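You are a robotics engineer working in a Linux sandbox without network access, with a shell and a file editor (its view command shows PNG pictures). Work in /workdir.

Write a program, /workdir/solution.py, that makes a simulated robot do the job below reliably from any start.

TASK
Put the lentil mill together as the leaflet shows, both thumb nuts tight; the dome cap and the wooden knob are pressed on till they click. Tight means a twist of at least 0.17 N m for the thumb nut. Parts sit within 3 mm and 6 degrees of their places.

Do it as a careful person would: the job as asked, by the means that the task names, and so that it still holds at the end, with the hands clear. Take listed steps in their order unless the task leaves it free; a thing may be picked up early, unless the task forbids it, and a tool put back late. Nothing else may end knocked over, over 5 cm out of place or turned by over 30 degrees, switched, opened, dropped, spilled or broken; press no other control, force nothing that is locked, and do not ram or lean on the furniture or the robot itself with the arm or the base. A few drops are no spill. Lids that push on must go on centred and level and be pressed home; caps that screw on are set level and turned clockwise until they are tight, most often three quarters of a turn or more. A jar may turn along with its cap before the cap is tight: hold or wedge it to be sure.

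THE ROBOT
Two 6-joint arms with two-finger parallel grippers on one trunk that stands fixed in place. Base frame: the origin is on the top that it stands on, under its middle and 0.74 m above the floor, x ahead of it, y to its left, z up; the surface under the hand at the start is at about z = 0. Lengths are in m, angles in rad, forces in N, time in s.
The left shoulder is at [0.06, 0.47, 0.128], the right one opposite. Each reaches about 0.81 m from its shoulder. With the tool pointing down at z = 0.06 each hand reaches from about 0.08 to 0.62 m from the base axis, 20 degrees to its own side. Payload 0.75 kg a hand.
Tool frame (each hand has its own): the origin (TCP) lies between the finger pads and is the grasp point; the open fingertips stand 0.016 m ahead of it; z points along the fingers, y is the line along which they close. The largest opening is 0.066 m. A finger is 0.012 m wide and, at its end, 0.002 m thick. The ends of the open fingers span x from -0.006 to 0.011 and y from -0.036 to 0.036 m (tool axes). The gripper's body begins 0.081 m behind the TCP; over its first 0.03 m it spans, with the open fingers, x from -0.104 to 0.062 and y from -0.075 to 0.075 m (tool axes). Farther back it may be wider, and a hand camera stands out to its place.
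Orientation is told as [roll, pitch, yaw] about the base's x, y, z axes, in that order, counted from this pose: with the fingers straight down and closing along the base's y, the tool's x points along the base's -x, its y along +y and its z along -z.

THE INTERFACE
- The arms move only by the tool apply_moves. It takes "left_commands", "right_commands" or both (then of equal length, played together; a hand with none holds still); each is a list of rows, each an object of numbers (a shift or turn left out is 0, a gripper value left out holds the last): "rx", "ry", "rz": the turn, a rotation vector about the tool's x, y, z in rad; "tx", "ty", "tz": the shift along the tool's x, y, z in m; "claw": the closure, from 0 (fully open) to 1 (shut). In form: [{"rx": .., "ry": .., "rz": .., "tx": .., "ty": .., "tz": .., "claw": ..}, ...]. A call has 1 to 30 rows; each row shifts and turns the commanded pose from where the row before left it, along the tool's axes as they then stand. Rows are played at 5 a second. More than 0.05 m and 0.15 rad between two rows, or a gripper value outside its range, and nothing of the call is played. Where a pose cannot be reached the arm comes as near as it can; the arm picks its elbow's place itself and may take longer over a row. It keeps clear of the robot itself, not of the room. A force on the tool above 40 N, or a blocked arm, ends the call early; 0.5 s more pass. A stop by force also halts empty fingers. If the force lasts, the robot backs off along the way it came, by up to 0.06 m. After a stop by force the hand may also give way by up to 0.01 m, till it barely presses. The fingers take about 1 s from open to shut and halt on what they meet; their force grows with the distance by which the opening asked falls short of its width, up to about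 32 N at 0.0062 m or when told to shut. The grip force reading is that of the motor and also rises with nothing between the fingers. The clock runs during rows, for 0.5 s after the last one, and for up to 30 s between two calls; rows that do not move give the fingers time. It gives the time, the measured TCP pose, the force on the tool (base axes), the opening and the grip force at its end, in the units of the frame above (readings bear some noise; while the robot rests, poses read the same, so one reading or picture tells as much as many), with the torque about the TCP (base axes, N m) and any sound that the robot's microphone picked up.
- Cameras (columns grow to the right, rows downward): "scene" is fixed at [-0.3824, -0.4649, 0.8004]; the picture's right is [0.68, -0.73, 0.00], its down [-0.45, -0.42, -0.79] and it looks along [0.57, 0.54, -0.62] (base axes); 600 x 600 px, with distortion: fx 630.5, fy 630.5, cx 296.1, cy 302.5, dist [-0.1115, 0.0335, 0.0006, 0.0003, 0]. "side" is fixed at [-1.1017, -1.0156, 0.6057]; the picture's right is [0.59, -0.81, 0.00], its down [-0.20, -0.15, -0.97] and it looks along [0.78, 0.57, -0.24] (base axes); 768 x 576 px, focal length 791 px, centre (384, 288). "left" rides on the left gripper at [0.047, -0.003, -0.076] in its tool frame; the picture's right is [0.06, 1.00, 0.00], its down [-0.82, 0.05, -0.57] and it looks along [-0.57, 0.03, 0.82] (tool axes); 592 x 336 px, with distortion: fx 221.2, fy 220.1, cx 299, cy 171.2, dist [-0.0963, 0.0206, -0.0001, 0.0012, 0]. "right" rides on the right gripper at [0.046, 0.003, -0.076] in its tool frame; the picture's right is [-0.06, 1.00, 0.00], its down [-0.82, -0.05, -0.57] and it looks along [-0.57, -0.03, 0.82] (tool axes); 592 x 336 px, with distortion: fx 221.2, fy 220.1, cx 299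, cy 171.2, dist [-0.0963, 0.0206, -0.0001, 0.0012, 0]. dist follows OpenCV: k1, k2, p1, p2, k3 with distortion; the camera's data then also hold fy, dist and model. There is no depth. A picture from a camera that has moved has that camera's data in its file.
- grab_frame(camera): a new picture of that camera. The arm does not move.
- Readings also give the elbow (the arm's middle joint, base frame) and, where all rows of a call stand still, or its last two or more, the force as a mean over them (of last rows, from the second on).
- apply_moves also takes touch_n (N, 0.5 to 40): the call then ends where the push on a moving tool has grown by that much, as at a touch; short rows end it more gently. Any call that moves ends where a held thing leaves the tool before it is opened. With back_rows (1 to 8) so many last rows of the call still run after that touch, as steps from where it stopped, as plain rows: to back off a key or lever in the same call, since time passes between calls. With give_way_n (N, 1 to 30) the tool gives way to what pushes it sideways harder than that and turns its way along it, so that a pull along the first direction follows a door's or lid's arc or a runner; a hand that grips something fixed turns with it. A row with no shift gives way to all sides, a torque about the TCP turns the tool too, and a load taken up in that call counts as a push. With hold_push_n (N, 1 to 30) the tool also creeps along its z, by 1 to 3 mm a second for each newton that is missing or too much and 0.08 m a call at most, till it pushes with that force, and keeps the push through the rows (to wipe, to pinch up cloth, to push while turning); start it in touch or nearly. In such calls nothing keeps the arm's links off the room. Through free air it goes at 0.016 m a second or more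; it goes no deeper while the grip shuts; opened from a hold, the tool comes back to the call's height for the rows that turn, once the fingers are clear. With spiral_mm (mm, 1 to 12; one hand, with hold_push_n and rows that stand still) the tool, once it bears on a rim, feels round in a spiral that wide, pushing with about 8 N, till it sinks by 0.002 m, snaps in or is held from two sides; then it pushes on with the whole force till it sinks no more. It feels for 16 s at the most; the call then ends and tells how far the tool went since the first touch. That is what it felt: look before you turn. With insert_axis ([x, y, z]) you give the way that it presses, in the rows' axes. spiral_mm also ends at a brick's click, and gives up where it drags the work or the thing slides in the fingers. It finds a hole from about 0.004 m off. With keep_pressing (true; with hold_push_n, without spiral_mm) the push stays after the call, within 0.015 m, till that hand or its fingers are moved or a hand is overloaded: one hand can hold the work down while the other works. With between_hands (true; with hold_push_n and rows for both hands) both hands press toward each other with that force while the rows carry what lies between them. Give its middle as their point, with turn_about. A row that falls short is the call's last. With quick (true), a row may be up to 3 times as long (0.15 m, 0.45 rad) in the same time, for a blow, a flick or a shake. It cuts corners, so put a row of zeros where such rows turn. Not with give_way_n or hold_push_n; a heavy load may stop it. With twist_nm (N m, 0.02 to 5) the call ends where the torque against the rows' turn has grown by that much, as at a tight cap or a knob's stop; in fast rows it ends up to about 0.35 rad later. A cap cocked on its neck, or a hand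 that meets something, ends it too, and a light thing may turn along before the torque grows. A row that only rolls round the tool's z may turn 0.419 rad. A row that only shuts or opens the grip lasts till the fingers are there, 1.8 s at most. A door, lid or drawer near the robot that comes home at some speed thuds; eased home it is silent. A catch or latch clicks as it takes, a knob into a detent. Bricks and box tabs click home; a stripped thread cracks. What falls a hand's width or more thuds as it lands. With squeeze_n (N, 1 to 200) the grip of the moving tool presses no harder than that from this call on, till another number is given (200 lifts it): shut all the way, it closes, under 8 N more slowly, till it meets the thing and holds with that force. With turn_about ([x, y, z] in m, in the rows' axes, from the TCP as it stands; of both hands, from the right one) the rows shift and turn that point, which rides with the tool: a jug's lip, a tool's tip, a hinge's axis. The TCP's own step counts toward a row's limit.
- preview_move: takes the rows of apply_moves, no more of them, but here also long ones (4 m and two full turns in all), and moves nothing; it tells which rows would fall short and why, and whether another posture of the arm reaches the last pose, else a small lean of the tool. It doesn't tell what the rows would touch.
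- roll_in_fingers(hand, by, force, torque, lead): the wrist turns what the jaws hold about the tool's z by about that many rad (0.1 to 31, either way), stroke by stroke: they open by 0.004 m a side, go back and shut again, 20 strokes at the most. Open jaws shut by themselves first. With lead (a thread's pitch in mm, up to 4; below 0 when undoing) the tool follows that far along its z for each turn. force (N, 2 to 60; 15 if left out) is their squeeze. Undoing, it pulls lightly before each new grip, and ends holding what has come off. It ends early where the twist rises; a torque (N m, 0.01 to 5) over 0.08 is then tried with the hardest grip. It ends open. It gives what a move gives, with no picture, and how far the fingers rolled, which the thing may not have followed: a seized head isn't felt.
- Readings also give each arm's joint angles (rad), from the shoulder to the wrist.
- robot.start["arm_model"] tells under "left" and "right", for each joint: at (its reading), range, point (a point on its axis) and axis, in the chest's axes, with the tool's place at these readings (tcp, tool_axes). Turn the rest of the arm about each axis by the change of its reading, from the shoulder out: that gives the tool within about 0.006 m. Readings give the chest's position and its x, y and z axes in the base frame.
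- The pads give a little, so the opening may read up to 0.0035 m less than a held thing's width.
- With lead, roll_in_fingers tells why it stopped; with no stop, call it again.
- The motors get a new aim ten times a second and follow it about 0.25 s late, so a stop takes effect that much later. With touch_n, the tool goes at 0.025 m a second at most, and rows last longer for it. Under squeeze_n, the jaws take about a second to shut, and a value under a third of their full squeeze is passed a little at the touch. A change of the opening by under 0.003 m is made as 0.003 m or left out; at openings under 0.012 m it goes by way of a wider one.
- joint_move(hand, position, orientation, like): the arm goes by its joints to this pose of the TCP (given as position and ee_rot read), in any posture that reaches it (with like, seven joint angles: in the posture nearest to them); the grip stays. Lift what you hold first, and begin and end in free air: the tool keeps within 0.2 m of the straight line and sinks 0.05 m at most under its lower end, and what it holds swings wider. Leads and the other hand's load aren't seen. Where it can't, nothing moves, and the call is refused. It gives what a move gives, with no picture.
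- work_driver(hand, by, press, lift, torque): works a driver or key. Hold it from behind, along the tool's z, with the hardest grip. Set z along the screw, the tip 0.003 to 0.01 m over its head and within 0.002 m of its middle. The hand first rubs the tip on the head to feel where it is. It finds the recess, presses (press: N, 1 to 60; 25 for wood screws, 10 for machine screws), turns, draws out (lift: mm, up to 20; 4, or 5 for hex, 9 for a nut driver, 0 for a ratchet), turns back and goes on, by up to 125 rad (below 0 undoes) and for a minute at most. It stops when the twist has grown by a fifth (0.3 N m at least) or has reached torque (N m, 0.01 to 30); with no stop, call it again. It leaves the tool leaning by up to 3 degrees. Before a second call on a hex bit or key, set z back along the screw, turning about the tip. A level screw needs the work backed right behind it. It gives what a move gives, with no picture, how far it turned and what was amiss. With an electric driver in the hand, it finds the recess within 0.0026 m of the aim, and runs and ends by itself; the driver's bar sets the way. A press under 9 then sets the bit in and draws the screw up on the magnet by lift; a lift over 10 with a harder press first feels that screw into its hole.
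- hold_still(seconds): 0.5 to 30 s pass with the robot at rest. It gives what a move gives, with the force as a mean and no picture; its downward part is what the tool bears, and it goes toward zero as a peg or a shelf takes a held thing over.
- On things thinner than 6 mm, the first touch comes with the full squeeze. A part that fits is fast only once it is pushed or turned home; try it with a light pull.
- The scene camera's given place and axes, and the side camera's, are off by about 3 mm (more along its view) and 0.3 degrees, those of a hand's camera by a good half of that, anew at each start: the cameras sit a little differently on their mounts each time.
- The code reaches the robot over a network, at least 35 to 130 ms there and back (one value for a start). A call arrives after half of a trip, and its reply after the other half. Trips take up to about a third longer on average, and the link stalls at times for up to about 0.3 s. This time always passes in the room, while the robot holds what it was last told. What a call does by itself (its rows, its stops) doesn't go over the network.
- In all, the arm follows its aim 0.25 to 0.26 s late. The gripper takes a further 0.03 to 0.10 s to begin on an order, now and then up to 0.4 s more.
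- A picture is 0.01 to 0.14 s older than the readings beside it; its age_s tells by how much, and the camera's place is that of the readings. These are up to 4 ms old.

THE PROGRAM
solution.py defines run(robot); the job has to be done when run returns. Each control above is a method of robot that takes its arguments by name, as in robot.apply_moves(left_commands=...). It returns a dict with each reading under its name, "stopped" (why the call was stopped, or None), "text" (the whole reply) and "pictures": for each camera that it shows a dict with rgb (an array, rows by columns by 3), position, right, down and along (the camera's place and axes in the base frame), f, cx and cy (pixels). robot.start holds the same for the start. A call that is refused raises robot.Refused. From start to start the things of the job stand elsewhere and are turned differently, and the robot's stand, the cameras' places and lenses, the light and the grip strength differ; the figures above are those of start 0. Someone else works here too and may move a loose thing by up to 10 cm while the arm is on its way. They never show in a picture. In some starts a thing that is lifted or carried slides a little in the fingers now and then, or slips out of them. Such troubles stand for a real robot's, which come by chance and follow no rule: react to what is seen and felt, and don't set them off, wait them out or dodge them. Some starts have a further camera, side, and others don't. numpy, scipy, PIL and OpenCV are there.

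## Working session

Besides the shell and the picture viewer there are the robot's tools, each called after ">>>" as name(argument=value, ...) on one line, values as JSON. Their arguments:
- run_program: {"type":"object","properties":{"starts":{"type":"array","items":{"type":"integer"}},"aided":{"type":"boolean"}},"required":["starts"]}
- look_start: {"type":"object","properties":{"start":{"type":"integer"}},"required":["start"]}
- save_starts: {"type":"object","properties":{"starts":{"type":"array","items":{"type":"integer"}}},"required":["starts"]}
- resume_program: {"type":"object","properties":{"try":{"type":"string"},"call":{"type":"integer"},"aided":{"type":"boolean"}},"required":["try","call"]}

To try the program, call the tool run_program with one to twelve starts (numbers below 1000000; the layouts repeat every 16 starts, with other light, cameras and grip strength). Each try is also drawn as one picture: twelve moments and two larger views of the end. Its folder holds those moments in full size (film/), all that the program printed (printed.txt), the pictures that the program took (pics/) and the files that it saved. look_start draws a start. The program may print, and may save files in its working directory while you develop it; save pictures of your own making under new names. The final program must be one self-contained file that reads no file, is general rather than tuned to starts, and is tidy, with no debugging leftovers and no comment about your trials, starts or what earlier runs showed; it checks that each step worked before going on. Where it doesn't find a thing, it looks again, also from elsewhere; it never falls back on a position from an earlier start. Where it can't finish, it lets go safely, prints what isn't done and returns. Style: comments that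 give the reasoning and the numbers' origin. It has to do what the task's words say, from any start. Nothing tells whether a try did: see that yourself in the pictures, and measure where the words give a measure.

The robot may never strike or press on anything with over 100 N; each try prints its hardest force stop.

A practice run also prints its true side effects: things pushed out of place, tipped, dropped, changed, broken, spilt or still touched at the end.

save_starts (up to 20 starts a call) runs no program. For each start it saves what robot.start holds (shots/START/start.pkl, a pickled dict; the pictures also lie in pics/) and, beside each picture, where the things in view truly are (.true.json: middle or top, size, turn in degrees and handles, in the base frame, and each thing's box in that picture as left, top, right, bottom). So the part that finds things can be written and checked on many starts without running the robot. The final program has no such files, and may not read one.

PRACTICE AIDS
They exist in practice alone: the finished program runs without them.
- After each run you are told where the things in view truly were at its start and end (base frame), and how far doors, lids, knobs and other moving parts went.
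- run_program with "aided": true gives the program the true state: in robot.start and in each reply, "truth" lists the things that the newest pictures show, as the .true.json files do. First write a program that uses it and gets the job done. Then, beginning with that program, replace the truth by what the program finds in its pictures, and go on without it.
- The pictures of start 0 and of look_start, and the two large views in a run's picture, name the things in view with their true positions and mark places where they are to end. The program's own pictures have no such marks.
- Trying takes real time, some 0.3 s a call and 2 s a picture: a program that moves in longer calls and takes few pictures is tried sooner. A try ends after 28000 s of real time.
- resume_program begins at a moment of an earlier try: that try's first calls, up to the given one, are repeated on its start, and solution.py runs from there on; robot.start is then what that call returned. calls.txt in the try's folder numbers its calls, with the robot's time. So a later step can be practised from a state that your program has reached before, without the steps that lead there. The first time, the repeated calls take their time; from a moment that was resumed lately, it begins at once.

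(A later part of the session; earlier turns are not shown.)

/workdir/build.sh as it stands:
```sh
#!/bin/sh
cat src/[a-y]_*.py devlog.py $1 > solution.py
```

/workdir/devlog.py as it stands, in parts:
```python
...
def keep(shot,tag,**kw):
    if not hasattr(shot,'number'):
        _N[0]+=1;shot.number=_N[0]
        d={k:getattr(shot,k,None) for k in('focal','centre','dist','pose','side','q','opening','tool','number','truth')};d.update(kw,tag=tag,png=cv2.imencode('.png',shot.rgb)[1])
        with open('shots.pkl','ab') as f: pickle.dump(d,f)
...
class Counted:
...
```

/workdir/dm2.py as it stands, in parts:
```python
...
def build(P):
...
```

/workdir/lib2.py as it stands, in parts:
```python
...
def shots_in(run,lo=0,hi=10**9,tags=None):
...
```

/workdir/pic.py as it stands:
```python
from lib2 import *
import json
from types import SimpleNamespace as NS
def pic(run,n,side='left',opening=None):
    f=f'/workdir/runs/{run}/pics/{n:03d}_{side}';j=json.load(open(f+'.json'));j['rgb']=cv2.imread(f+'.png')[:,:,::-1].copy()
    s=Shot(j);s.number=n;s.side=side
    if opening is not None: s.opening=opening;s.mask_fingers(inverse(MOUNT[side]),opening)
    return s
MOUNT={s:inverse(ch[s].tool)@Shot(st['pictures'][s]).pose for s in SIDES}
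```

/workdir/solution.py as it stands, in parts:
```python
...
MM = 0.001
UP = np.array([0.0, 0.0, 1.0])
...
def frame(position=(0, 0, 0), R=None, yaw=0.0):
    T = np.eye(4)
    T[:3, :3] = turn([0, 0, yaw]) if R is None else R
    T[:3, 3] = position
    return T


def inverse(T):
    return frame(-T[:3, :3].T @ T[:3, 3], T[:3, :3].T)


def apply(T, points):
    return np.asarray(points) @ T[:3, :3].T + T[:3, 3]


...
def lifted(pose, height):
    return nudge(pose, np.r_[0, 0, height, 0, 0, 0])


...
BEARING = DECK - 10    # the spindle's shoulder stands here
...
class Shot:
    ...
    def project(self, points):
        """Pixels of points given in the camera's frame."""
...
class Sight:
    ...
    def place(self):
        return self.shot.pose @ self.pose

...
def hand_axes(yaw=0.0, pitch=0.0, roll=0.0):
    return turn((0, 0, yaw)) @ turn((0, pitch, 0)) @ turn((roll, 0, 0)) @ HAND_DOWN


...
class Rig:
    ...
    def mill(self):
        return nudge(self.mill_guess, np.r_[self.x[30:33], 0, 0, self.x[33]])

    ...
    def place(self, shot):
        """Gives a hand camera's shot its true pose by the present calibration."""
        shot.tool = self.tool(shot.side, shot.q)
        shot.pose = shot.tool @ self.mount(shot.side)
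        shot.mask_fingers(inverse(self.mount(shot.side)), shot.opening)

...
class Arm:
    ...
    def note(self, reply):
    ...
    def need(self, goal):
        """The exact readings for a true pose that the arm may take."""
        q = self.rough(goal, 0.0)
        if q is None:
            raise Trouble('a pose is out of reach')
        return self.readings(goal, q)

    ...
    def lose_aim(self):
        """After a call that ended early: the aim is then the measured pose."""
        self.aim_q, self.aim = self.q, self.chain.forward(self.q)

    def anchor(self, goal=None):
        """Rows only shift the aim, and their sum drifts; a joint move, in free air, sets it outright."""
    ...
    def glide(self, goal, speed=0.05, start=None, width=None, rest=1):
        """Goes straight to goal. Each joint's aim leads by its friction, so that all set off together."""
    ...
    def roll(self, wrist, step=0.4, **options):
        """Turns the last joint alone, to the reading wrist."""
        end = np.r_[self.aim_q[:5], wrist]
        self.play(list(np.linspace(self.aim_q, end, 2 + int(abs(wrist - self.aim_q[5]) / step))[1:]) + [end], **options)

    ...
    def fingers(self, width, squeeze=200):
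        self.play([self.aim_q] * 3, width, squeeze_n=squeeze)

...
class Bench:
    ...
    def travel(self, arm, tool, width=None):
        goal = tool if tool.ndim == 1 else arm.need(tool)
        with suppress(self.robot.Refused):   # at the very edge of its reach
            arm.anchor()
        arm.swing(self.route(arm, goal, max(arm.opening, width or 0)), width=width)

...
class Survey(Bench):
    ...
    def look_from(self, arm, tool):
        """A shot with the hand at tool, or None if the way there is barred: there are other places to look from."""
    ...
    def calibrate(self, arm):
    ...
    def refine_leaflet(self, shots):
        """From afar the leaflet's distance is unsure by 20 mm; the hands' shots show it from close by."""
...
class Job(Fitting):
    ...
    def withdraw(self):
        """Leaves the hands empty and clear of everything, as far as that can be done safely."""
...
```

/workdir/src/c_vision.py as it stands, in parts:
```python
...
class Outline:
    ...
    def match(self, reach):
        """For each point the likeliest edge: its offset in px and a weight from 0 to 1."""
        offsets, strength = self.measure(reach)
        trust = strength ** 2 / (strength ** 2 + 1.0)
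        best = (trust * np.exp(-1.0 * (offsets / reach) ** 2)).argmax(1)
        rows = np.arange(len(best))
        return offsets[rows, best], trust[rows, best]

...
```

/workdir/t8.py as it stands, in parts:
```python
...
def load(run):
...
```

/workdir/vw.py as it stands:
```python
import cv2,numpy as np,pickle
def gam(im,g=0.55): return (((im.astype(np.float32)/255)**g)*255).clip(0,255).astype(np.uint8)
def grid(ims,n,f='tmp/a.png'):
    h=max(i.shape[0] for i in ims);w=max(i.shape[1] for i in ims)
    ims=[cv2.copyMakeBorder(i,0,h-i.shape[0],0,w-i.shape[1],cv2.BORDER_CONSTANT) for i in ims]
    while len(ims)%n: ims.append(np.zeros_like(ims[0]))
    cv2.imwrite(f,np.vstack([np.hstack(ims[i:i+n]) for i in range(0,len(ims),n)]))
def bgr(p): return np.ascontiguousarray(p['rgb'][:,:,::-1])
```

View /workdir/tmp/a.png

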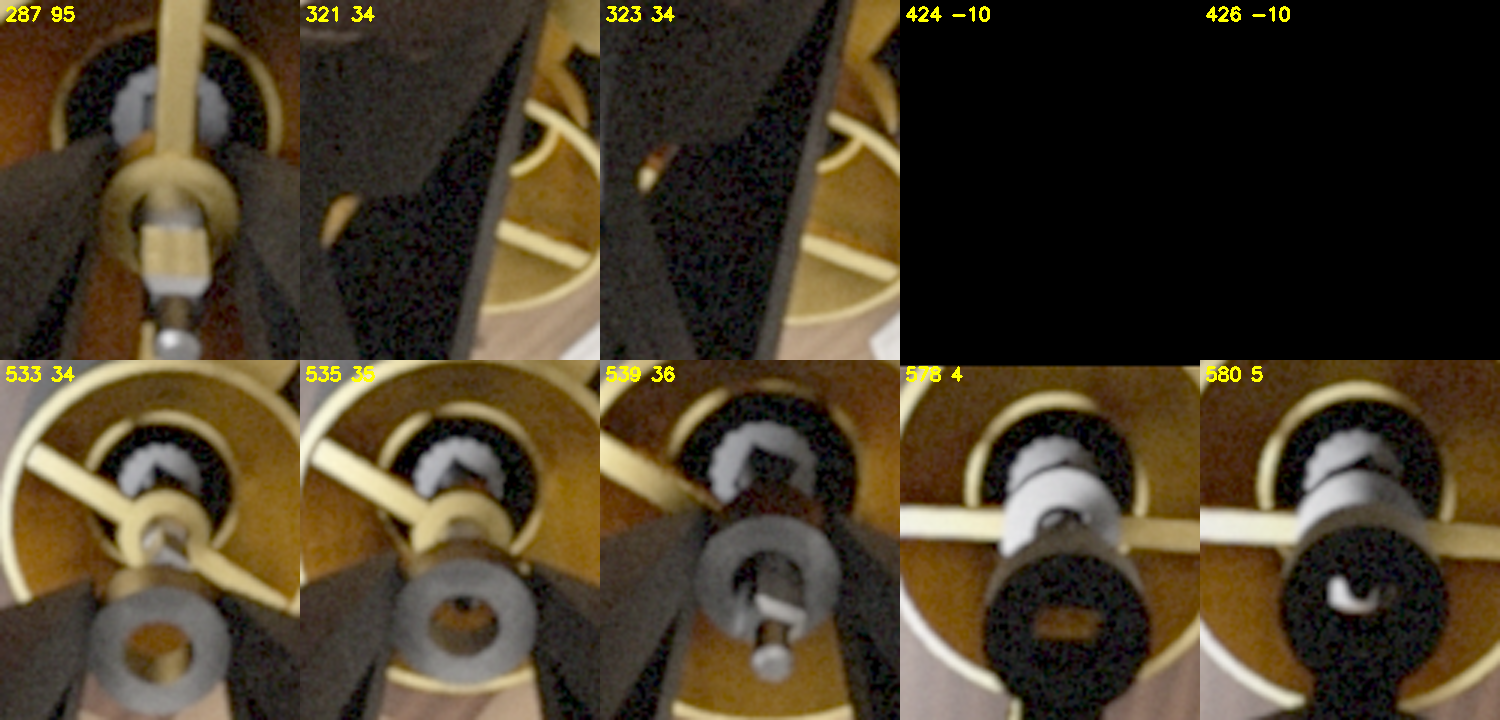

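```bash
cd /workdir && export PYTHONPATH=/workdir:$PYTHONPATH OPENBLAS_NUM_THREADS=1 && cat devlog.py | cut -c1-200 && cat embed.py tail1.py && sed -n '60,110p' src/h_find.py | grep -v "# DEV" && grep -m3 -n "held" runs/032_start105/dev.txt
```

```text
import pickle, time, traceback, base64, zlib
np.set_printoptions(suppress=True,precision=1,linewidth=250)
_LOG=open('dev.txt','w');TRUTH={}
def log(*a):
    print(*[(round(float(x),3) if isinstance(x,float) else x) for x in a],file=_LOG,flush=True)
def note_truth(reply):
    t=reply.get('truth')
    for x in t or []: TRUTH.setdefault(x['name'],[]).append(x)
    return t
_N=[0]
def keep(shot,tag,**kw):
    if not hasattr(shot,'number'):
        _N[0]+=1;shot.number=_N[0]
        d={k:getattr(shot,k,None) for k in('focal','centre','dist','pose','side','q','opening','tool','number','truth')};d.update(kw,tag=tag,png=cv2.imencode('.png',shot.rgb)[1])
        with open('shots.pkl','ab') as f: pickle.dump(d,f)
def log_sight(tag,part,sight,shot,extra=''):
    name=part.kind.name if part else ''
    keep(shot,tag)
    with open('sights.pkl','ab') as f: pickle.dump((shot.number,tag,name,sight and sight.pose,sight and sight.score),f)
    t=[x for x in getattr(shot,'truth',None) or [] if x['name']==name]
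    if t and sight: t=min(t,key=lambda x:np.linalg.norm(np.array(x['centre'])-(shot.tool[:3,3] if tag!='loose' else sight.place[:3,3])));t=f"T{[round(c*1000) for c in t['centre']]} {t['yaw']:.0f} {t['
    log(f'   #{shot.number}',tag,*((round(sight.score,2),sight.count) if sight else ('none',)),*([sight.place[:3,3]*1e3,round(np.degrees(yaw_of(sight.place)))] if sight and tag in('loose','held') else
def log_move(arm,path,width):
    with open('moves.pkl','ab') as f: pickle.dump((arm.side,np.array(path),arm.q,arm.force,arm.opening,arm.held and arm.held.kind.name,arm.reply['time']),f)
    if arm.reply['stopped'] or 'out of reach' in arm.reply['text']: log('   !!',brief(arm))
def brief(arm):
    return ' | '.join(l for l in arm.reply['text'].split('\n') if not l.startswith(('left_','right_','chest','time','left joints','right joints')))[:500]
def sound(arm): return brief(arm)
def tell(arm):
    shot=arm.look();keep(shot,'tell');names=('flour drawer',) if arm.held and arm.held.kind is DRAWER else ('spindle','mill crank','dome cap','wooden knob')
    return ' '.join(f"{t['name'].split()[-1][:2]}{[round(c*1000) for c in t['centre']]}{t['yaw']:.0f}/{t['tilt']}" for t in shot.truth or [] if t['name'] in names and t['centre'][2]>0.02).replace(', '
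class Counted:
    def __init__(s,r,n=0): s._r,s.n=r,n
    def __getattr__(s,k):
        f=getattr(s._r,k)
        if k in('start','Refused'): return f
        def g(**kw): s.n+=1;return f(**kw)
        return g
def checkpoint(job,tag,**kw):
    P=job.parts;d=dict(call=job.robot.n,tag=tag,kw=kw,start={k:v for k,v in job.start0.items() if k!='truth'},rig={k:getattr(job.rig,k) for k in('x','mill_guess','sights')},
      parts=[(p.seat,p.place,p.state,p.on_stud,p.tumbled) for p in P],job={k:getattr(job,k) for k in('leaflet','block')},
      arms=[dict({k:getattr(a,k) for k in('q','aim','aim_q','trim','grip','home','opening','force')},held=a.held and P.index(a.held),hold=0) for a in(job.left,job.right)])
    d['start']['pictures']={k:dict(v,rgb=0*v['rgb']) for k,v in d['start']['pictures'].items()}
    with open('states.pkl','ab') as f: pickle.dump(d,f)
    log('   CHECK',tag,job.robot.n)
def restore(robot,blob):
    d=pickle.loads(zlib.decompress(base64.b64decode(blob)));K={k.name:k for k,_ in STEPS}
    class Rb: start=d['start']
    job=Job(Rb);job.start0=d['start'];job.robot=job.left.robot=job.right.robot=Counted(robot,d['call'])
    job.rig.__dict__.update(d['rig']);job.__dict__.update(d['job'])
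    for p,x in zip(job.parts,d['parts']): p.seat,p.place,p.state,p.on_stud,p.tumbled=(*x,False)[:5]
    for a,x in zip((job.left,job.right),d['arms']):
        a.__dict__.update(x);a.held=None if x['held'] is None else job.parts[x['held']];a.hold=a.held and a.held.kind.holds[x['hold']]
    return job,d['kw']
KINDS={k.name:k for k,_ in STEPS}
def place_of(t):
    k=KINDS[t['name']];dy,dx={DRAWER:(90,-32),RING:(90,0),CRANK:(0,-31)}.get(k,(0,0))
    return frame([*t['centre'][:2],BLOCK_TOP*MM*(k is SPINDLE)],yaw=np.radians(t['yaw']+dy))@frame((dx*MM,0,0))
def log_rig(job):
    rig=job.rig
    pickle.dump(({k:getattr(rig,k) for k in('x','mill_guess','sights')},job.leaflet,{k:v for k,v in job.robot.start.items() if k!='truth'}),open('rig.pkl','wb'))
    log('rig',np.degrees(rig.x[:6]),np.degrees(rig.x[15:21]),rig.mill[:3,3]*1e3,job.leaflet is not None and job.leaflet[:2,3]*1e3)
def log_found(chosen,shots):
    log('found',len(shots),' '.join(f"{l.kind.name.split()[-1 if l.kind not in(CONE,RING) else 0]}({l.place[0,3]*1e3:.0f},{l.place[1,3]*1e3:.0f}){l.score:.2f}/{l.weight:.1f}{'' if stands(l.place) else
def log_after(job,arm,part):
    if part.kind is not KNOB:
        shot=arm.look();s=job.sight_perched(shot,part);log_sight('after',part,s,shot,s and gap(s.place,job.rig.mill@part.seat)*1e3)
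def log_round(job,part,n,troubled):
    if not hasattr(job,'start0'): job.start0=job.robot.start
    if max(a.reply['time'] for a in job.arms)>2400: raise Trouble('DEV time cap')
    if not troubled: checkpoint(job,part.kind.name+' '+part.state)
    log('STEP' if n==1 else 'ROUND',part.kind.name,part.state,n,max(a.reply['time'] for a in job.arms))
# embed.py RUN CALL tail.py -> solution.py that resumes from that checkpoint
import sys,pickle,zlib,base64,os
f=open(f'runs/{sys.argv[1]}/states.pkl','rb')
while 1:
    d=pickle.load(f)
    if d['call']==int(sys.argv[2]): break
os.system('./build.sh '+sys.argv[3])
open('solution.py','a').write('\nBLOB=%r\n'%base64.b64encode(zlib.compress(pickle.dumps(d))))
def run(robot):
    job,kw=restore(robot,BLOB)
    try: job.assemble()
    except Trouble as t: print('giving up',t)
    job.withdraw()
    print([p.state for p in job.parts])
    def sight_mill(self, shot, reach=15):
        if sum(side == shot.side for side, *_ in self.rig.sights) < 2:
            # An arm's first sights may be off by 6 degrees and 30 mm: try other rolls and distances, too.
            pose = inverse(shot.pose) @ self.rig.mill
            guesses = [shot.pose @ nudge(pose, np.r_[pose[:3, 3] * farther, 0, 0, roll])
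                       for roll in np.linspace(-0.12, 0.12, 5) for farther in (-0.05, 0, 0.05)]
            reach = 45
        else:
            guesses = [self.rig.mill]
        sight = seek(shot, MILL, guesses, belief(shot, 0.02, 0.06), reach, self.screens(shot, MILL), 4, WIDE)
        if sight and sight.score > 0.45 and sight.count > 200:
            self.rig.learn(sight)
            self.rig.place(shot)

    def look_from(self, arm, tool):
        """A shot with the hand at tool, or None if the way there is barred: there are other places to look from."""
        try:
            self.make_way(arm)
            self.travel(arm, tool, FULL_OPENING)
        except (Trouble, self.robot.Refused) as trouble:
            print('A view is left out: %s' % trouble)
            return None
        return arm.look()

    def view(self, arm, target, yaw, pitch, distance, roll=0.0, on_table=False):
        """Looks at target from distance or a little farther, with the hand so turned; None if it can't get there."""
        R, mount = hand_axes(yaw, pitch, roll), self.rig.mounts[arm.side]
        for farther in (0, 0.025, 0.05):
            # The line of sight passes between the fingertips.
            tool = frame(target - R @ (unit((-0.27, 0, 0.96)) * (distance + farther) + mount[:3, 3]), R)
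            high = tool[2, 3] > self.unseen_height() + 0.03
            hidden = on_table and not self.sharpness(arm.blank, tool @ mount, target[None] * (1, 1, 0.5))[0]
            if high and not hidden and self.strain(arm, tool, FULL_OPENING, self.clutter(), 0.0) < 2.5:
                return self.look_from(arm, tool)
        return None

    def calibrate(self, arm):
        shots = []
        for view in MILL_VIEWS[arm.side]:
            shot = self.view(arm, self.rig.mill[:3, 3] + DECK * MM * UP, *view)
            if shot is not None:
                self.sight_mill(shot)
                shots.append(shot)
        if sum(side == arm.side for side, *_ in self.rig.sights) < 3:
            raise Trouble('the %s hand does not make out the mill' % arm.side)
        return shots

    def refine_leaflet(self, shots):
        """From afar the leaflet's distance is unsure by 20 mm; the hands' shots show it from close by."""
40:   #25 held 0.64 121 [231.2 100.8   1.2] 20 [ 0.6 -0.7  0.3 -1.  -0.8 -7.1] T[230, 102, 10] 110 0
41:   #26 held 0.66 121 [240.9   2.9  26.1] 30 [-0.1 -0.   0.   0.3 -1.4  0.9] T[240, 5, 35] 120 0
50:   #28 held 0.74 93 [209.2  19.9   0.5] 0 [ 0.2 -0.6  0.5 -0.8 -0.6  0.8] T[207, 21, 8] 124 0
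```

```bash
cd /workdir && cat > tmp/h1.py <<'EOF'
import glob,re,collections,numpy as np
S=collections.defaultdict(list)
for f in sorted(glob.glob('runs/03[0-2]_*/dev.txt')):
    L=open(f).read().split('\n');cur=''
    for i,l in enumerate(L):
        m=re.match(r'(STEP|ROUND) (\w+ ?\w*?) (loose|held|perched|missing)',l)
        if m: cur=m.group(2)+'/'+m.group(3)
        m=re.match(r'\s+#(\d+) held ([\d.]+)',l)
        if m:
            sc=float(m.group(2));prev=L[i-1].split()[0] if L[i-1].split() else ''
            if cur.endswith('held'): S[cur].append(sc)
            if sc<0.34: print(f[5:17],cur,m.group(1),sc,'|',prev,'|',L[i+1].strip()[:60])
for k,v in S.items(): print(k,len(v),np.percentile(v,[0,5,25,50]).round(2))
EOF
python3 tmp/h1.py
```

```text
030_start90/ flour drawer/held 35 0.33 | SLID | tight route -10.039
030_start90/ flour drawer/held 36 0.12 | tight | set down [1.3 0.3 0.5 6.9 3.  8. ]
030_start90/ flour drawer/held 40 0.17 | #39 | #40 aim 0.31 123 [ 0.6 -0.1  0.9 -0.1  1.4  0.1]
030_start90/ flour drawer/held 41 0.12 | ROUND | tight route -6.478
030_start90/ flour drawer/held 42 0.13 | tight | set down [-0.4  4.6 -3.1 14.   3.7  7.2]
030_start90/ flour drawer/held 46 0.16 | #45 | #46 aim 0.26 122 [ 0.3  0.   0.3  0.3  0.5 -0.2]
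030_start90/ flour drawer/held 47 0.14 | ROUND | tight route -6.661
030_start90/ flour drawer/held 48 0.17 | tight | set down [-1.4  4.3 -4.5 14.4  6.9  0.9]
030_start90/ flour drawer/held 52 0.19 | #51 | #52 aim 0.19 107 [-0.  -0.3 -0.1  0.4 -0.1  0.2]
030_start90/ flour drawer/held 53 0.12 | ROUND | tight route -7.094
030_start90/ flour drawer/held 54 0.13 | tight | set down [-0.7  4.2 -3.5 13.2  4.6  4.7]
030_start90/ flour drawer/held 58 0.14 | #57 | #58 aim 0.18 133 [-0.1 -0.  -0.1  0.1 -0.1 -0.1]
030_start90/ flour drawer/held 59 0.15 | ROUND | tight route -7.152
030_start90/ flour drawer/held 60 0.15 | tight | set down [-1.9  5.7 -3.8 17.7 10.4  3.9]
030_start90/ flour drawer/held 64 0.15 | #63 | #64 aim 0.29 121 [ 0.4  0.1  0.7 -0.   1.1 -0.1]
030_start90/ flour drawer/held 65 0.12 | ROUND | tight route -7.038
030_start90/ flour drawer/held 66 0.15 | tight | set down [-0.8  5.7 -3.4 15.6  6.9  1.8]
030_start90/ flour drawer/held 70 0.12 | #69 | #70 aim 0.2 121 [ 0.  -0.1  0.   0.2  0.   0. ]
030_start90/ flour drawer/held 71 0.12 | ROUND | tight route -6.769
030_start90/ flour drawer/held 72 0.16 | tight | set down [-1.2  5.  -4.9 14.8  6.5  6.1]
030_start90/ flour drawer/held 76 0.19 | #75 | #76 aim 0.28 123 [ 0.4  0.1  0.7 -0.2  1.1  0.1]
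030_start90/ flour drawer/held 77 0.1 | ROUND | tight route -8.233
030_start90/ flour drawer/held 78 0.14 | tight | set down [-1.1  4.4 -4.2 15.1  6.4  1. ]
030_start90/ flour drawer/held 83 0.18 | #82 | #83 aim 0.27 127 [ 0.4  0.2  0.6  0.1  0.9 -0.3]
030_start90/ flour drawer/held 84 0.15 | ROUND | tight route -6.832
030_start90/ flour drawer/held 85 0.16 | tight | set down [-0.6  4.5 -4.9 16.   6.4  3.2]
030_start90/ flour drawer/held 89 0.19 | #88 | #89 aim 0.25 122 [ 0.4  0.1  0.7 -0.   1.  -0.1]
030_start90/ flour drawer/held 90 0.11 | ROUND | tight route -7.642
030_start90/ flour drawer/held 91 0.14 | tight | set down [-0.1  4.2 -4.5 11.4  1.  -0.3]
030_start91/ ring burr/loose 48 0.32 | turned | !! stopped in row 8 (right hand): the held thing left the to
031_start103 dome cap/held 92 0.0 | ROUND | SLID 0.205
031_start97/ dome cap/loose 93 0.2 | opening | #94 held 0.58 51 [216.5  38.   28.8] 0 [-2.4 -1.   0.1 -0.6 
032_start105 mill crank/loose 89 0.33 | opening | CHECK mill crank held 601
032_start108 wooden knob/loose 105 0.31 | opening | SLID 0.235 1
032_start112 spindle/held 43 0.26 | felt | wiggle 1 [  1.5  -2.5   8.3 -14.6 -16.9  27.6] [ 6.5 -4.3  8
032_start112 spindle/held 44 0.32 | sunk | CHECK cone burr loose 183
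flour drawer/held 124 [0.1  0.12 0.35 0.46]
spindle/held 116 [0.26 0.44 0.56 0.62]
cone burr/held 106 [0.34 0.47 0.55 0.58]
ring burr/held 113 [0.43 0.48 0.55 0.6 ]
hopper/held 103 [0.6  0.65 0.69 0.72]
thumb nut/held 155 [0.49 0.61 0.71 0.77]
spacer collar/held 107 [0.51 0.54 0.6  0.64]
mill crank/held 159 [0.37 0.43 0.49 0.52]
dome cap/held 78 [0.   0.53 0.67 0.76]
wooden knob/held 73 [0.44 0.59 0.66 0.71]
```

>>> save_starts(starts=[123])

```text
shots/123: start.pkl, pics/000_scene.true.json, pics/000_right.true.json, pics/000_left.true.json, pics/000_side.true.json
```

```bash
cd /workdir && sed -n '486,498p' runs/033_start123/calls.txt | tr '\n' '|'; sed -n '/^class Part/,$p' src/g_plan.py | grep -v "# DEV"; sed -n '36,58p' src/h_find.py | grep -v "# DEV"
```

```text
486 910.8 s apply_moves|487 912.8 s apply_moves|488 931.0 s apply_moves|489 931.0 s grab_frame|490 931.4 s grab_frame|491 932.5 s apply_moves|492 933.9 s apply_moves|493 935.9 s apply_moves|494 937.1 s joint_move|495 940.7 s apply_moves|496 941.5 s joint_move|497 945.7 s apply_moves|498 945.8 s grab_frame|class Part:
    """One of the parts. seat is where it belongs in the mill's frame, place where it is or last was."""

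    def __init__(self, kind, seat):
        self.kind, self.seat, self.place = kind, seat, None
        self.state = 'missing'   # or 'loose' on the table, 'held', 'perched' on the mill but not home, 'fitted'
        self.on_stud = False     # a nut's thread has been started
        self.tumbled = False     # it may have fallen over
        self.misses = []         # where the hand went for it in vain

    def lose(self):
        self.state, self.tumbled = 'missing', True

    @property
    def cloud(self):
        return apply(self.place, self.kind.cloud)

    def alike(self, place):
        """Of the poses that look like place, the one that is headed most like the part's own."""
        turned = yaw_of(inverse(place) @ self.place)
        return place @ frame(yaw=turned - wrap(turned, 2 * np.pi / self.kind.fold) if self.kind.fold else turned)


class Bench:
    """What stands where, and how the arms get about among it."""

    def __init__(self, robot):
        self.robot, self.rig = robot, Rig(robot.start)
        self.arms = self.left, self.right = [Arm(robot, side, self.rig) for side in SIDES]
        self.parts, self.leaflet, self.block = [Part(*step) for step in STEPS], None, None

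    def part(self, kind):
        return next(part for part in self.parts if part.kind is kind)

    def those(self, *states):
        return [part for part in self.parts if part.state in states]

    def unseen_height(self):
        """How high the parts stand whose places are not known."""
        return max([0.0] + [part.kind.top(rest) + 0.005 for part in self.those('missing') for rest in part.kind.rests])

    def clutter(self, without=None, more=()):
        """Points on everything but the part without, which has room around it even among the neighbours."""
        neighbours = apply(self.rig.mill, NEIGHBOURS)
        if without is not None and without.state == 'loose':
            neighbours = neighbours[cKDTree(without.cloud[:, :2]).query(neighbours[:, :2])[0] > 0.03]
        clouds = [apply(self.rig.mill, MILL_CLOUD), neighbours, POST, *more]
        clouds += [part.cloud for part in self.those('loose', 'perched', 'fitted') if part is not without]
        if self.leaflet is not None:
            clouds.append(apply(self.leaflet, LEAFLET_CLOUD))
        if self.block is not None:
            clouds.append(apply(self.block, BLOCK_CLOUD))
        return np.vstack(clouds)

    def off_wall(self, arm, q, tool):
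        """The upper arm (0.3 m long, some 0.06 by 0.1 m thick) leans back toward the wall when the hand is near."""
        elbow = arm.chain.shoulder[1] + (0.3 * np.sin(-q[1]) + 0.03) * np.sin(q[0]) + 0.05 * abs(np.cos(q[0]))
        return self.rig.mill[1, 3] + WALL_Y - max(elbow, apply(tool, BODY_CORNERS)[:, 1].max() + 0.005)

    def strain(self, arm, tool, opening, clutter, rise):
        """How ill a pose suits, with a straight way up by rise: 0 at best, infinite if it can't be had."""
        q, above = arm.rough(tool), arm.rough(lifted(tool, rise))
        if q is None or above is None or min(self.off_wall(arm, q, tool), self.off_wall(arm, above, tool)) < 0:
            return np.inf
        # What lies lower than the fingertips is no matter.
        clutter = clutter[clutter[:, 2] > apply(tool, FINGER_TIP)[:, 2].min() - 1.2 * MM]
        gaps = 1.0
        for share in (0, 0.5, 1):
            gaps = min(gaps, room(lifted(tool, rise * share), opening, clutter))
            if gaps < 1.5 * MM:
                return np.inf
        return 3 * max(0.0, 1 - gaps / 0.009) ** 2 + 0.02 * q[5] ** 4 + 5 * max(0.0, 0.8 - above[2])

    def cruising(self, arm, q):
        """A posture high over everything, near the readings q."""
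        x, y, _ = arm.chain.shoulder
        reach = np.clip(np.hypot(*(self.rig.tool(arm.side, q)[:2, 3] - (x, y))), 0.35, 0.46)
        return np.r_[q[0], arm.rough(frame((x + reach, y, 0.25), hand_axes()))[1:5], q[5]]

    def route(self, arm, goal, opening):
        """Stops (joint readings) on a free way to the readings goal."""
        clutter, load = self.clutter(), None
        if arm.held:
            corners = apply(arm.grip, arm.held.kind.cloud)
            load = ConvexHull(corners).equations

        def freedom(q):
            tool = self.rig.tool(arm.side, q)
            low = apply(tool, corners if arm.held else FINGER_TIP)[:, 2].min() - self.unseen_height()
            return min(room(tool, opening, clutter, load), low, self.off_wall(arm, q, tool) + 0.02)

        def detours(q):
            up = arm.rough(lifted(self.rig.tool(arm.side, q), 0.04))
            high = self.cruising(arm, q)
            return [way for way in ([], [up], [high], [up, high]) if all(stop is not None for stop in way)]

        ends = [(self.rig.tool(arm.side, q)[:3, 3], freedom(q)) for q in (arm.q, goal)]
        ways = [out + back[::-1] + [goal] for out in detours(arm.q) for back in detours(goal)]
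        best = (-np.inf, None)
        for way in sorted(ways, key=lambda way: np.abs(np.diff([arm.q] + way, axis=0))[:, :3].sum() + 0.01 * len(way)):
            spare = np.inf
            for a, b in zip([arm.q] + way, way):
                for q in np.linspace(a, b, 2 + int(np.abs(b - a).max() / 0.04))[1:]:
                    if spare > best[0]:
                        # 20 mm all the way, but near an end no more than there is at that end.
                        at = self.rig.tool(arm.side, q)[:3, 3]
                        wanted = min([0.02] + [free - 0.002 + 0.2 * np.linalg.norm(at - end) for end, free in ends])
                        spare = min(spare, freedom(q) - wanted)
            if spare >= 0:
                return way
            best = max(best, (spare, way), key=lambda pair: pair[0])
        if best[0] < -0.012:
            raise Trouble('no free way for the hand')
        return best[1]

    def travel(self, arm, tool, width=None):
        goal = tool if tool.ndim == 1 else arm.need(tool)
        with suppress(self.robot.Refused):   # at the very edge of its reach
            arm.anchor()
        arm.swing(self.route(arm, goal, max(arm.opening, width or 0)), width=width)

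    def make_way(self, arm):
        """Sends the other arm home."""
        other = self.right if arm is self.left else self.left
        if np.abs(other.q - other.home).max() > 0.05:
            self.travel(other, other.home)

    def rise_clear(self, arm):
        """Draws the hand, and what it holds, straight up from among the things beside it."""
        tool, clutter = arm.pose, self.clutter()
        lowest = np.vstack([FINGER_TIP] + ([apply(arm.grip, arm.held.kind.cloud)] if arm.held else []))
        beside = clutter[np.hypot(*(clutter[:, :2] - tool[:2, 3]).T) < 0.04, 2]
        rise = min(0.12, beside.max(initial=self.unseen_height()) + 0.012 - apply(tool, lowest)[:, 2].min())
        while rise > 0.002 and arm.rough(lifted(tool, rise), 0.0) is None:
            rise -= 0.01
        if rise > 0.002:
            arm.glide(lifted(tool, rise), rest=0)
    def find_furniture(self):
        """The mill and the leaflet: both stand ahead of the robot and face it, more or less."""
        mill = leaflet = None
        for shot in self.room_shots():
            flat = belief(shot, (1, 1, 0.001), (0.001, 0.001, 0.2))
            if mill is None:
                guesses = [frame(at, yaw=yaw) for at in lattice((0.25, 0.45), (-0.1, 0.3), 0, 0.05)
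                           for yaw in (-0.15, 0, 0.15)]
                sight = seek(shot, MILL, guesses, flat, 22, (), 8, WIDE)
                mill = upright(sight.place, 0.0) if sight and sight.score > 0.45 and sight.count > 200 else None
            if leaflet is None:
                guesses = [frame(at, yaw=yaw) for at in lattice((0.42, 0.62), (-0.15, 0.35), 0, 0.05)
                           for yaw in np.linspace(-0.25, 0.25, 11)]
                sight = seek(shot, LEAFLET, guesses, flat, 22, (), 10, WIDE)
                leaflet = upright(sight.place, 0.0) if sight and sight.score > 0.5 and sight.count > 100 else None
            if mill is not None and leaflet is not None:
                break
        if mill is None:
            raise Trouble('the mill is not to be seen')
        self.rig.mill_guess, self.leaflet = mill, leaflet
```

```bash
cd /workdir && export PYTHONPATH=/workdir:$PYTHONPATH OPENBLAS_NUM_THREADS=1 && sed -n '14,135p' src/f_arm.py | grep -v "# DEV" | grep -v '^$' | cut -c1-130 | head -120; grep -n "^BEARING\|^BLOCK_TOP\|^KNOB_H" src/b_models.py; sed -n '/^def hand_axes/,/^def room/p' src/*.py | head -30
```

```text
# A moving joint trails its aim by BAND (rad) for its friction, and by DROOP per N m of the arm's weight.
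BAND = np.array([5.0, 11.0, 8.0, 2.5, 2.5, 5.0]) * 1e-3
DROOP = np.array([0.0, 2.8, 2.7, 10.0, 10.0, 0.0]) * 1e-3
class Arm:
    """One arm. Goals are true poses; aim is the commanded pose, in the terms of the readings."""
    def __init__(self, robot, side, rig):
        self.robot, self.side, self.rig, self.chain = robot, side, rig, rig.chains[side]
        self.heard = ''   # the sounds since it was last cleared
        self.note(robot.start)
        self.held = self.hold = self.grip = None   # the part in the fingers, how it is held, its pose in tool axes
        self.trim = self.droop(self.q)   # what the aim needs beyond the friction, learnt on the spot
        self.lose_aim()
        # Out of the other arm's way and the cameras', the hand high in front of its own shoulder.
        self.home = self.need(frame((0.36, 0.96 * self.chain.shoulder[1], 0.27), hand_axes()))
        self.blank = Shot(robot.start['pictures'][side])   # tells what the camera would show from elsewhere
        self.blank.mask_fingers(inverse(rig.mounts[side]), FULL_OPENING)
    def note(self, reply):
        self.reply = reply
        joints = read_joints(reply, self.side)
        # The pose is read with more digits than the joints are.
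        q = self.chain.solve(read_pose(reply, self.side), joints)
        self.q = q if q is not None and np.abs(q - joints).max() < 0.02 else joints
        self.opening = reply[self.side + '_opening']
        self.twist = reply[self.side + '_torque'][2]
        self.listen(reply)
    def listen(self, reply):
        self.heard += reply.get('text', '').partition('heard:')[2].partition('\n')[0]
    @property
    def pose(self):
        return self.rig.tool(self.side, self.q)
    def droop(self, q):
        return -DROOP * self.rig.sag_rows(self.side, q).sum(1)
    def rough(self, goal, margin=0.04):
        """Readings for a true pose, good to a millimetre or two, or None within margin (rad) of out of reach."""
        wrist = 1 if goal[2, 2] < -0.3 else -1   # a level hand has its wrist bent upward
        q = self.chain.outline(goal, wrist)
        if q is None:
            return None
        q -= self.rig.errors(self.side)[:6]
        low, high = self.chain.range.T
        # The arm is straight at an elbow reading of 0.2; near that it is too weak outward.
        # It would meet the robot's body turned inward by over 1.345, or with the elbow folded to 2.6.
        good = q[0] < 1.335 - margin and 0.3 + 3 * margin < q[2] < 2.56 - margin
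        good = good and abs(q[3]) < 1.7 and wrist * q[4] > 0.15
        return q if good and (q > low + 0.01 + margin).all() and (q < high - 0.01 - margin).all() else None
    def readings(self, goal, near):
        """The exact readings for a true pose, from those of a pose near it."""
        offsets = self.rig.offsets(self.side, near)
        q = self.chain.solve(goal, near + offsets)
        if q is None:
            raise Trouble('a pose is out of reach')
        return q - offsets
    def need(self, goal):
        """The exact readings for a true pose that the arm may take."""
        q = self.rough(goal, 0.0)
        if q is None:
            raise Trouble('a pose is out of reach')
        return self.readings(goal, q)
    def play(self, path, width=None, **options):
        """Sends the aim through path (joint readings), one row each."""
        for first in range(0, len(path), 30):
            rows, aim = [], self.aim
            for q in path[first:first + 30]:
                step = gap(inverse(aim) @ self.chain.forward(q), np.eye(4))
                if abs(step[5]) > 0.15:
                    step[:5] = 0   # only a pure roll may be that long
                row = dict(zip(('tx', 'ty', 'tz', 'rx', 'ry', 'rz'), map(float, step)))
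                if width is not None:
                    row['claw'] = float(np.clip(1 - width / FULL_OPENING, 0, 1))
                rows.append(row)
                aim = aim @ nudge(np.eye(4), step)
            self.note(self.robot.apply_moves(**{self.side + '_commands': rows}, **options))
            self.aim, self.aim_q = aim, q
            if self.reply['stopped'] or 'out of reach' in self.reply['text']:
                self.lose_aim()
                if 'twist_nm' in options and any(why in self.reply['text'] for why in ('torque grew', 'left the tool')):
                    return   # a nut has come to its seat, or the fingers slip round it
                raise Trouble(self.reply['stopped'] or 'a move fell short')
    def lose_aim(self):
        """After a call that ended early: the aim is then the measured pose."""
        self.aim_q, self.aim = self.q, self.chain.forward(self.q)
    def anchor(self, goal=None):
        """Rows only shift the aim, and their sum drifts; a joint move, in free air, sets it outright."""
        q = self.q if goal is None else goal
        q = q + self.droop(q)
        aim = self.chain.forward(q)
        angles = Rotation.from_matrix(aim[:3, :3] @ HAND_DOWN).as_euler('xyz')
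        self.note(self.robot.joint_move(hand=self.side, position=aim[:3, 3].tolist(), orientation=angles.tolist(),
                                        like=np.insert(q, 2, 0.0).tolist()))
        self.aim, self.aim_q, self.trim = aim, q, self.droop(q)
    def pace(self, path, speed):
        """Rows along a path of joint readings: at most speed (m/s), eased at both ends."""
        path = np.array(path)
        poses = [self.chain.forward(q) for q in path]
        steps = np.array([gap(b, a) for a, b in zip(poses, poses[1:])])
        # In rows: 5 a second, each turning 0.12 rad at most (the limit is 0.15).
        length = np.r_[0, np.cumsum(np.maximum(np.linalg.norm(steps[:, :3], axis=1) / (speed / 5),
                                               np.linalg.norm(steps[:, 3:], axis=1) / 0.12) + 1e-9)]
        whole = max(1, int(np.ceil(length[-1])))
        shares = np.cumsum([0.5] + [1.0] * (whole - 1) + [0.35, 0.15] if whole > 1 else [0.7, 0.3])
        return np.array([np.interp(shares / shares[-1] * length[-1], length, column) for column in path.T]).T
    def swing(self, stops, speed=0.2, width=None):
        """Goes through the readings in stops, in straight lines of the joints."""
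        corners = [self.aim_q] + [q + self.droop(q) for q in stops]
15:BEARING = DECK - 10    # the spindle's shoulder stands here
16:BLOCK_TOP = 17.0       # and here in its wooden block
193:KNOB_HEIGHT = 0.0292
def hand_axes(yaw=0.0, pitch=0.0, roll=0.0):
    return turn((0, 0, yaw)) @ turn((0, pitch, 0)) @ turn((roll, 0, 0)) @ HAND_DOWN


class Chain:
    """Forward and inverse kinematics from the robot's own arm model."""

    def __init__(self, start, side):
        model = start['arm_model'][side]
        chest = frame(start['chest position'], np.array(start['chest axes'], float).T)
        self.at = np.array(model['at'], float)[JOINTS]
        self.range = np.array(model['range'], float)[JOINTS]
        self.axes = unit(np.array(model['axis'], float)[JOINTS]) @ chest[:3, :3].T
        self.pivots = apply(chest, np.array(model['point'], float)[JOINTS])
        u, _, v = np.linalg.svd(np.array(model['tool_axes'], float).T)
        self.tool = chest @ frame(model['tcp'], u @ v)
        self.shoulder = self.pivots[1]
        self.senses = np.where([1, 0, 0, 1, 0, 1], np.sign(self.axes[0, 2]), 1)   # the arms mirror each other

    def links(self, q):
        """The tool's pose, and each joint's axis and pivot."""
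        R, p = np.eye(3), np.zeros(3)
        axes, pivots = np.empty((6, 3)), np.empty((6, 3))
        for i in range(6):
            axes[i], pivots[i] = R @ self.axes[i], R @ self.pivots[i] + p
            R = R @ turn(self.axes[i] * (q[i] - self.at[i]))
            p = pivots[i] - R @ self.pivots[i]
        return frame(p, R) @ self.tool, axes, pivots

    def forward(self, q):
```

```bash
cd /workdir && export PYTHONPATH=/workdir:$PYTHONPATH OPENBLAS_NUM_THREADS=1 && cat > cold.py <<'EOF'
# cold.py START tail.py -> solution.py that can resume an unaided try of START (no checkpoint): cold(robot, n_fitted, mill_y)
import sys,pickle,zlib,base64,os
st=pickle.load(open(f'shots/{sys.argv[1]}/start.pkl','rb'));st.pop('truth',None)
st['pictures']={k:dict(v,rgb=0*v['rgb']) for k,v in st['pictures'].items()}
os.system('./build.sh '+sys.argv[2])
open('solution.py','a').write('\nBLOB=%r\n'%base64.b64encode(zlib.compress(pickle.dumps(st)))+'''
def cold(robot,fitted,mill_y):
    class Rb: start=pickle.loads(zlib.decompress(base64.b64decode(BLOB)))
    job=Job(Rb);job.start0=Rb.start;r=Counted(robot,0);job.robot=job.left.robot=job.right.robot=r
    for a in job.arms: a.note(robot.start);a.lose_aim()
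    job.rig.mill_guess=frame((0.345,mill_y,0));job.leaflet=frame((0.5,0.06,0))
    for p in job.parts[:fitted]: p.state,p.place='fitted',job.rig.mill@p.seat
    job.left.anchor(job.left.need(lifted(job.left.pose,0.06)))
    for a in job.arms: a.anchor(a.home)
    job.first_shots=job.calibrate(job.right)+job.calibrate(job.left)
    for s in job.first_shots: job.rig.place(s)
    job.refine_leaflet(job.first_shots)
    for p in job.parts[:fitted]: p.place=job.rig.mill@p.seat
    pickle.dump({k:getattr(job.rig,k) for k in('x','mill_guess','sights')},open('rig.pkl','wb'))
    return job
''')
EOF
cat > tail3.py <<'EOF'
def run(robot):
    job=cold(robot,8,0.07);arm=job.left
    top=apply(job.rig.mill,(0,0,(BEARING+96)*MM))
    for rnd,t in enumerate((0,0.3,0.35,0.4)):
        if t:
            job.travel(arm,frame(top+0.03*UP,hand_axes()),0.03)
            arm.glide(frame(top-0.0*UP+(0.002,0,0.002),hand_axes()));arm.fingers(0.0,squeeze=8)
            arm.roll(arm.aim_q[5]+t);arm.fingers(0.03);arm.glide(lifted(arm.pose,0.03))
        for yaw,up in ((0,0.035),(0,0.01),(-0.8,0.01),(-1.5,0.01),(0.7,0.01)):
            s=job.look_from(arm,frame(top+up*UP,hand_axes(yaw)))
            if s: keep(s,'spin')
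        for yaw in (0,):
            s=job.look_from(arm,frame(top+0.01*UP,hand_axes(yaw,-0.35)))
            if s: keep(s,'spin')
    job.withdraw()
EOF
python3 cold.py 123 tail3.py
```

```text
(no output)
```

>>> resume_program(try="033_start123", call=493, aided=true)

```text
start 123: the program ran to its end; ended at 1146 s after 149 calls; force stops 0; side effects: none; picture: runs/035_start123/film.png
truly, at the start (base frame, m): flour drawer middle [0.411, 0.22, 0.019], turned -30.0 degrees; spindle middle [0.349, -0.132, 0.059], turned -79.0 degrees; cone burr middle [0.199, -0.013, 0.01], turned -105.0 degrees; ring burr middle [0.167, -0.123, 0.01], turned 51.0 degrees; hopper middle [0.401, 0.391, 0.018], turned 121.0 degrees; spacer collar middle [0.251, 0.03, 0.005], turned 78.0 degrees; mill crank middle [0.276, -0.261, 0.013], turned 7.0 degrees; thumb nut middle [0.269, -0.086, 0.008], turned -122.0 degrees; thumb nut middle [0.227, 0.151, 0.008], turned 166.0 degrees; dome cap middle [0.396, -0.242, 0.007], turned 4.0 degrees; wooden knob middle [0.419, -0.172, 0.015], turned 151.0 degrees; spindle block middle [0.349, -0.132, 0.009], turned -79.0 degrees; mill leaflet middle [0.585, 0.06, 0.133], turned -92.0 degrees; red tape gun middle [0.364, -0.365, 0.029], turned 0.0 degrees
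truly, at the end (base frame, m): flour drawer middle [0.326, 0.07, 0.027], turned -91.0 degrees; spindle middle [0.345, 0.07, 0.098], turned -68.0 degrees; cone burr middle [0.345, 0.07, 0.076], turned 18.0 degrees; ring burr middle [0.345, 0.07, 0.076], turned 90.0 degrees; hopper middle [0.345, 0.069, 0.104], turned 90.0 degrees; spacer collar middle [0.345, 0.07, 0.127], turned -108.0 degrees; mill crank middle [0.276, -0.261, 0.013], turned 7.0 degrees; thumb nut middle [0.345, 0.14, 0.098], turned 72.0 degrees; thumb nut middle [0.345, 0.0, 0.098], turned 27.0 degrees; dome cap middle [0.396, -0.242, 0.007], turned 4.0 degrees; wooden knob middle [0.419, -0.172, 0.015], turned 151.0 degrees; wheat box middle [0.382, -0.491, 0.02], turned -92.0 degrees; mung bean box middle [0.308, -0.491, 0.02], turned -88.0 degrees; red tape gun middle [0.364, -0.365, 0.029], turned 0.0 degrees; cress seed box middle [0.456, -0.491, 0.02], turned -94.0 degrees; red pepper tin middle [0.232, -0.491, 0.02], turned -90.0 degrees
```

```bash
cd /workdir && export PYTHONPATH=/workdir:$PYTHONPATH OPENBLAS_NUM_THREADS=1 && cp old/final_033.py solution.py && cat > tmp/s1.py <<'EOF'
from lib2 import *
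S=shots_in('035_start123',tags=('spin',));ims=[]
for n,s in S.items():
    t=[x for x in s.truth if x['name']=='spindle'];c=[x for x in s.truth if x['name']=='cone burr']
    u,v=s.project(apply(inverse(s.pose),np.array([0.345,0.07,0.125]))).astype(int)
    im=cv2.copyMakeBorder(gam(s.rgb[:,:,::-1],0.6),80,80,80,80,0)[v+80-55:v+80+55,u+80-40:u+80+40]
    im=cv2.resize(im,None,fx=3,fy=3,interpolation=cv2.INTER_CUBIC);cv2.putText(im,'%d %s %s'%(n,t and t[0]['yaw'],c and c[0]['yaw']),(5,20),0,0.6,(0,255,255),2);ims.append(im)
print(len(ims));grid(ims[:12],6)
EOF
python3 tmp/s1.py
```

```text
24
```

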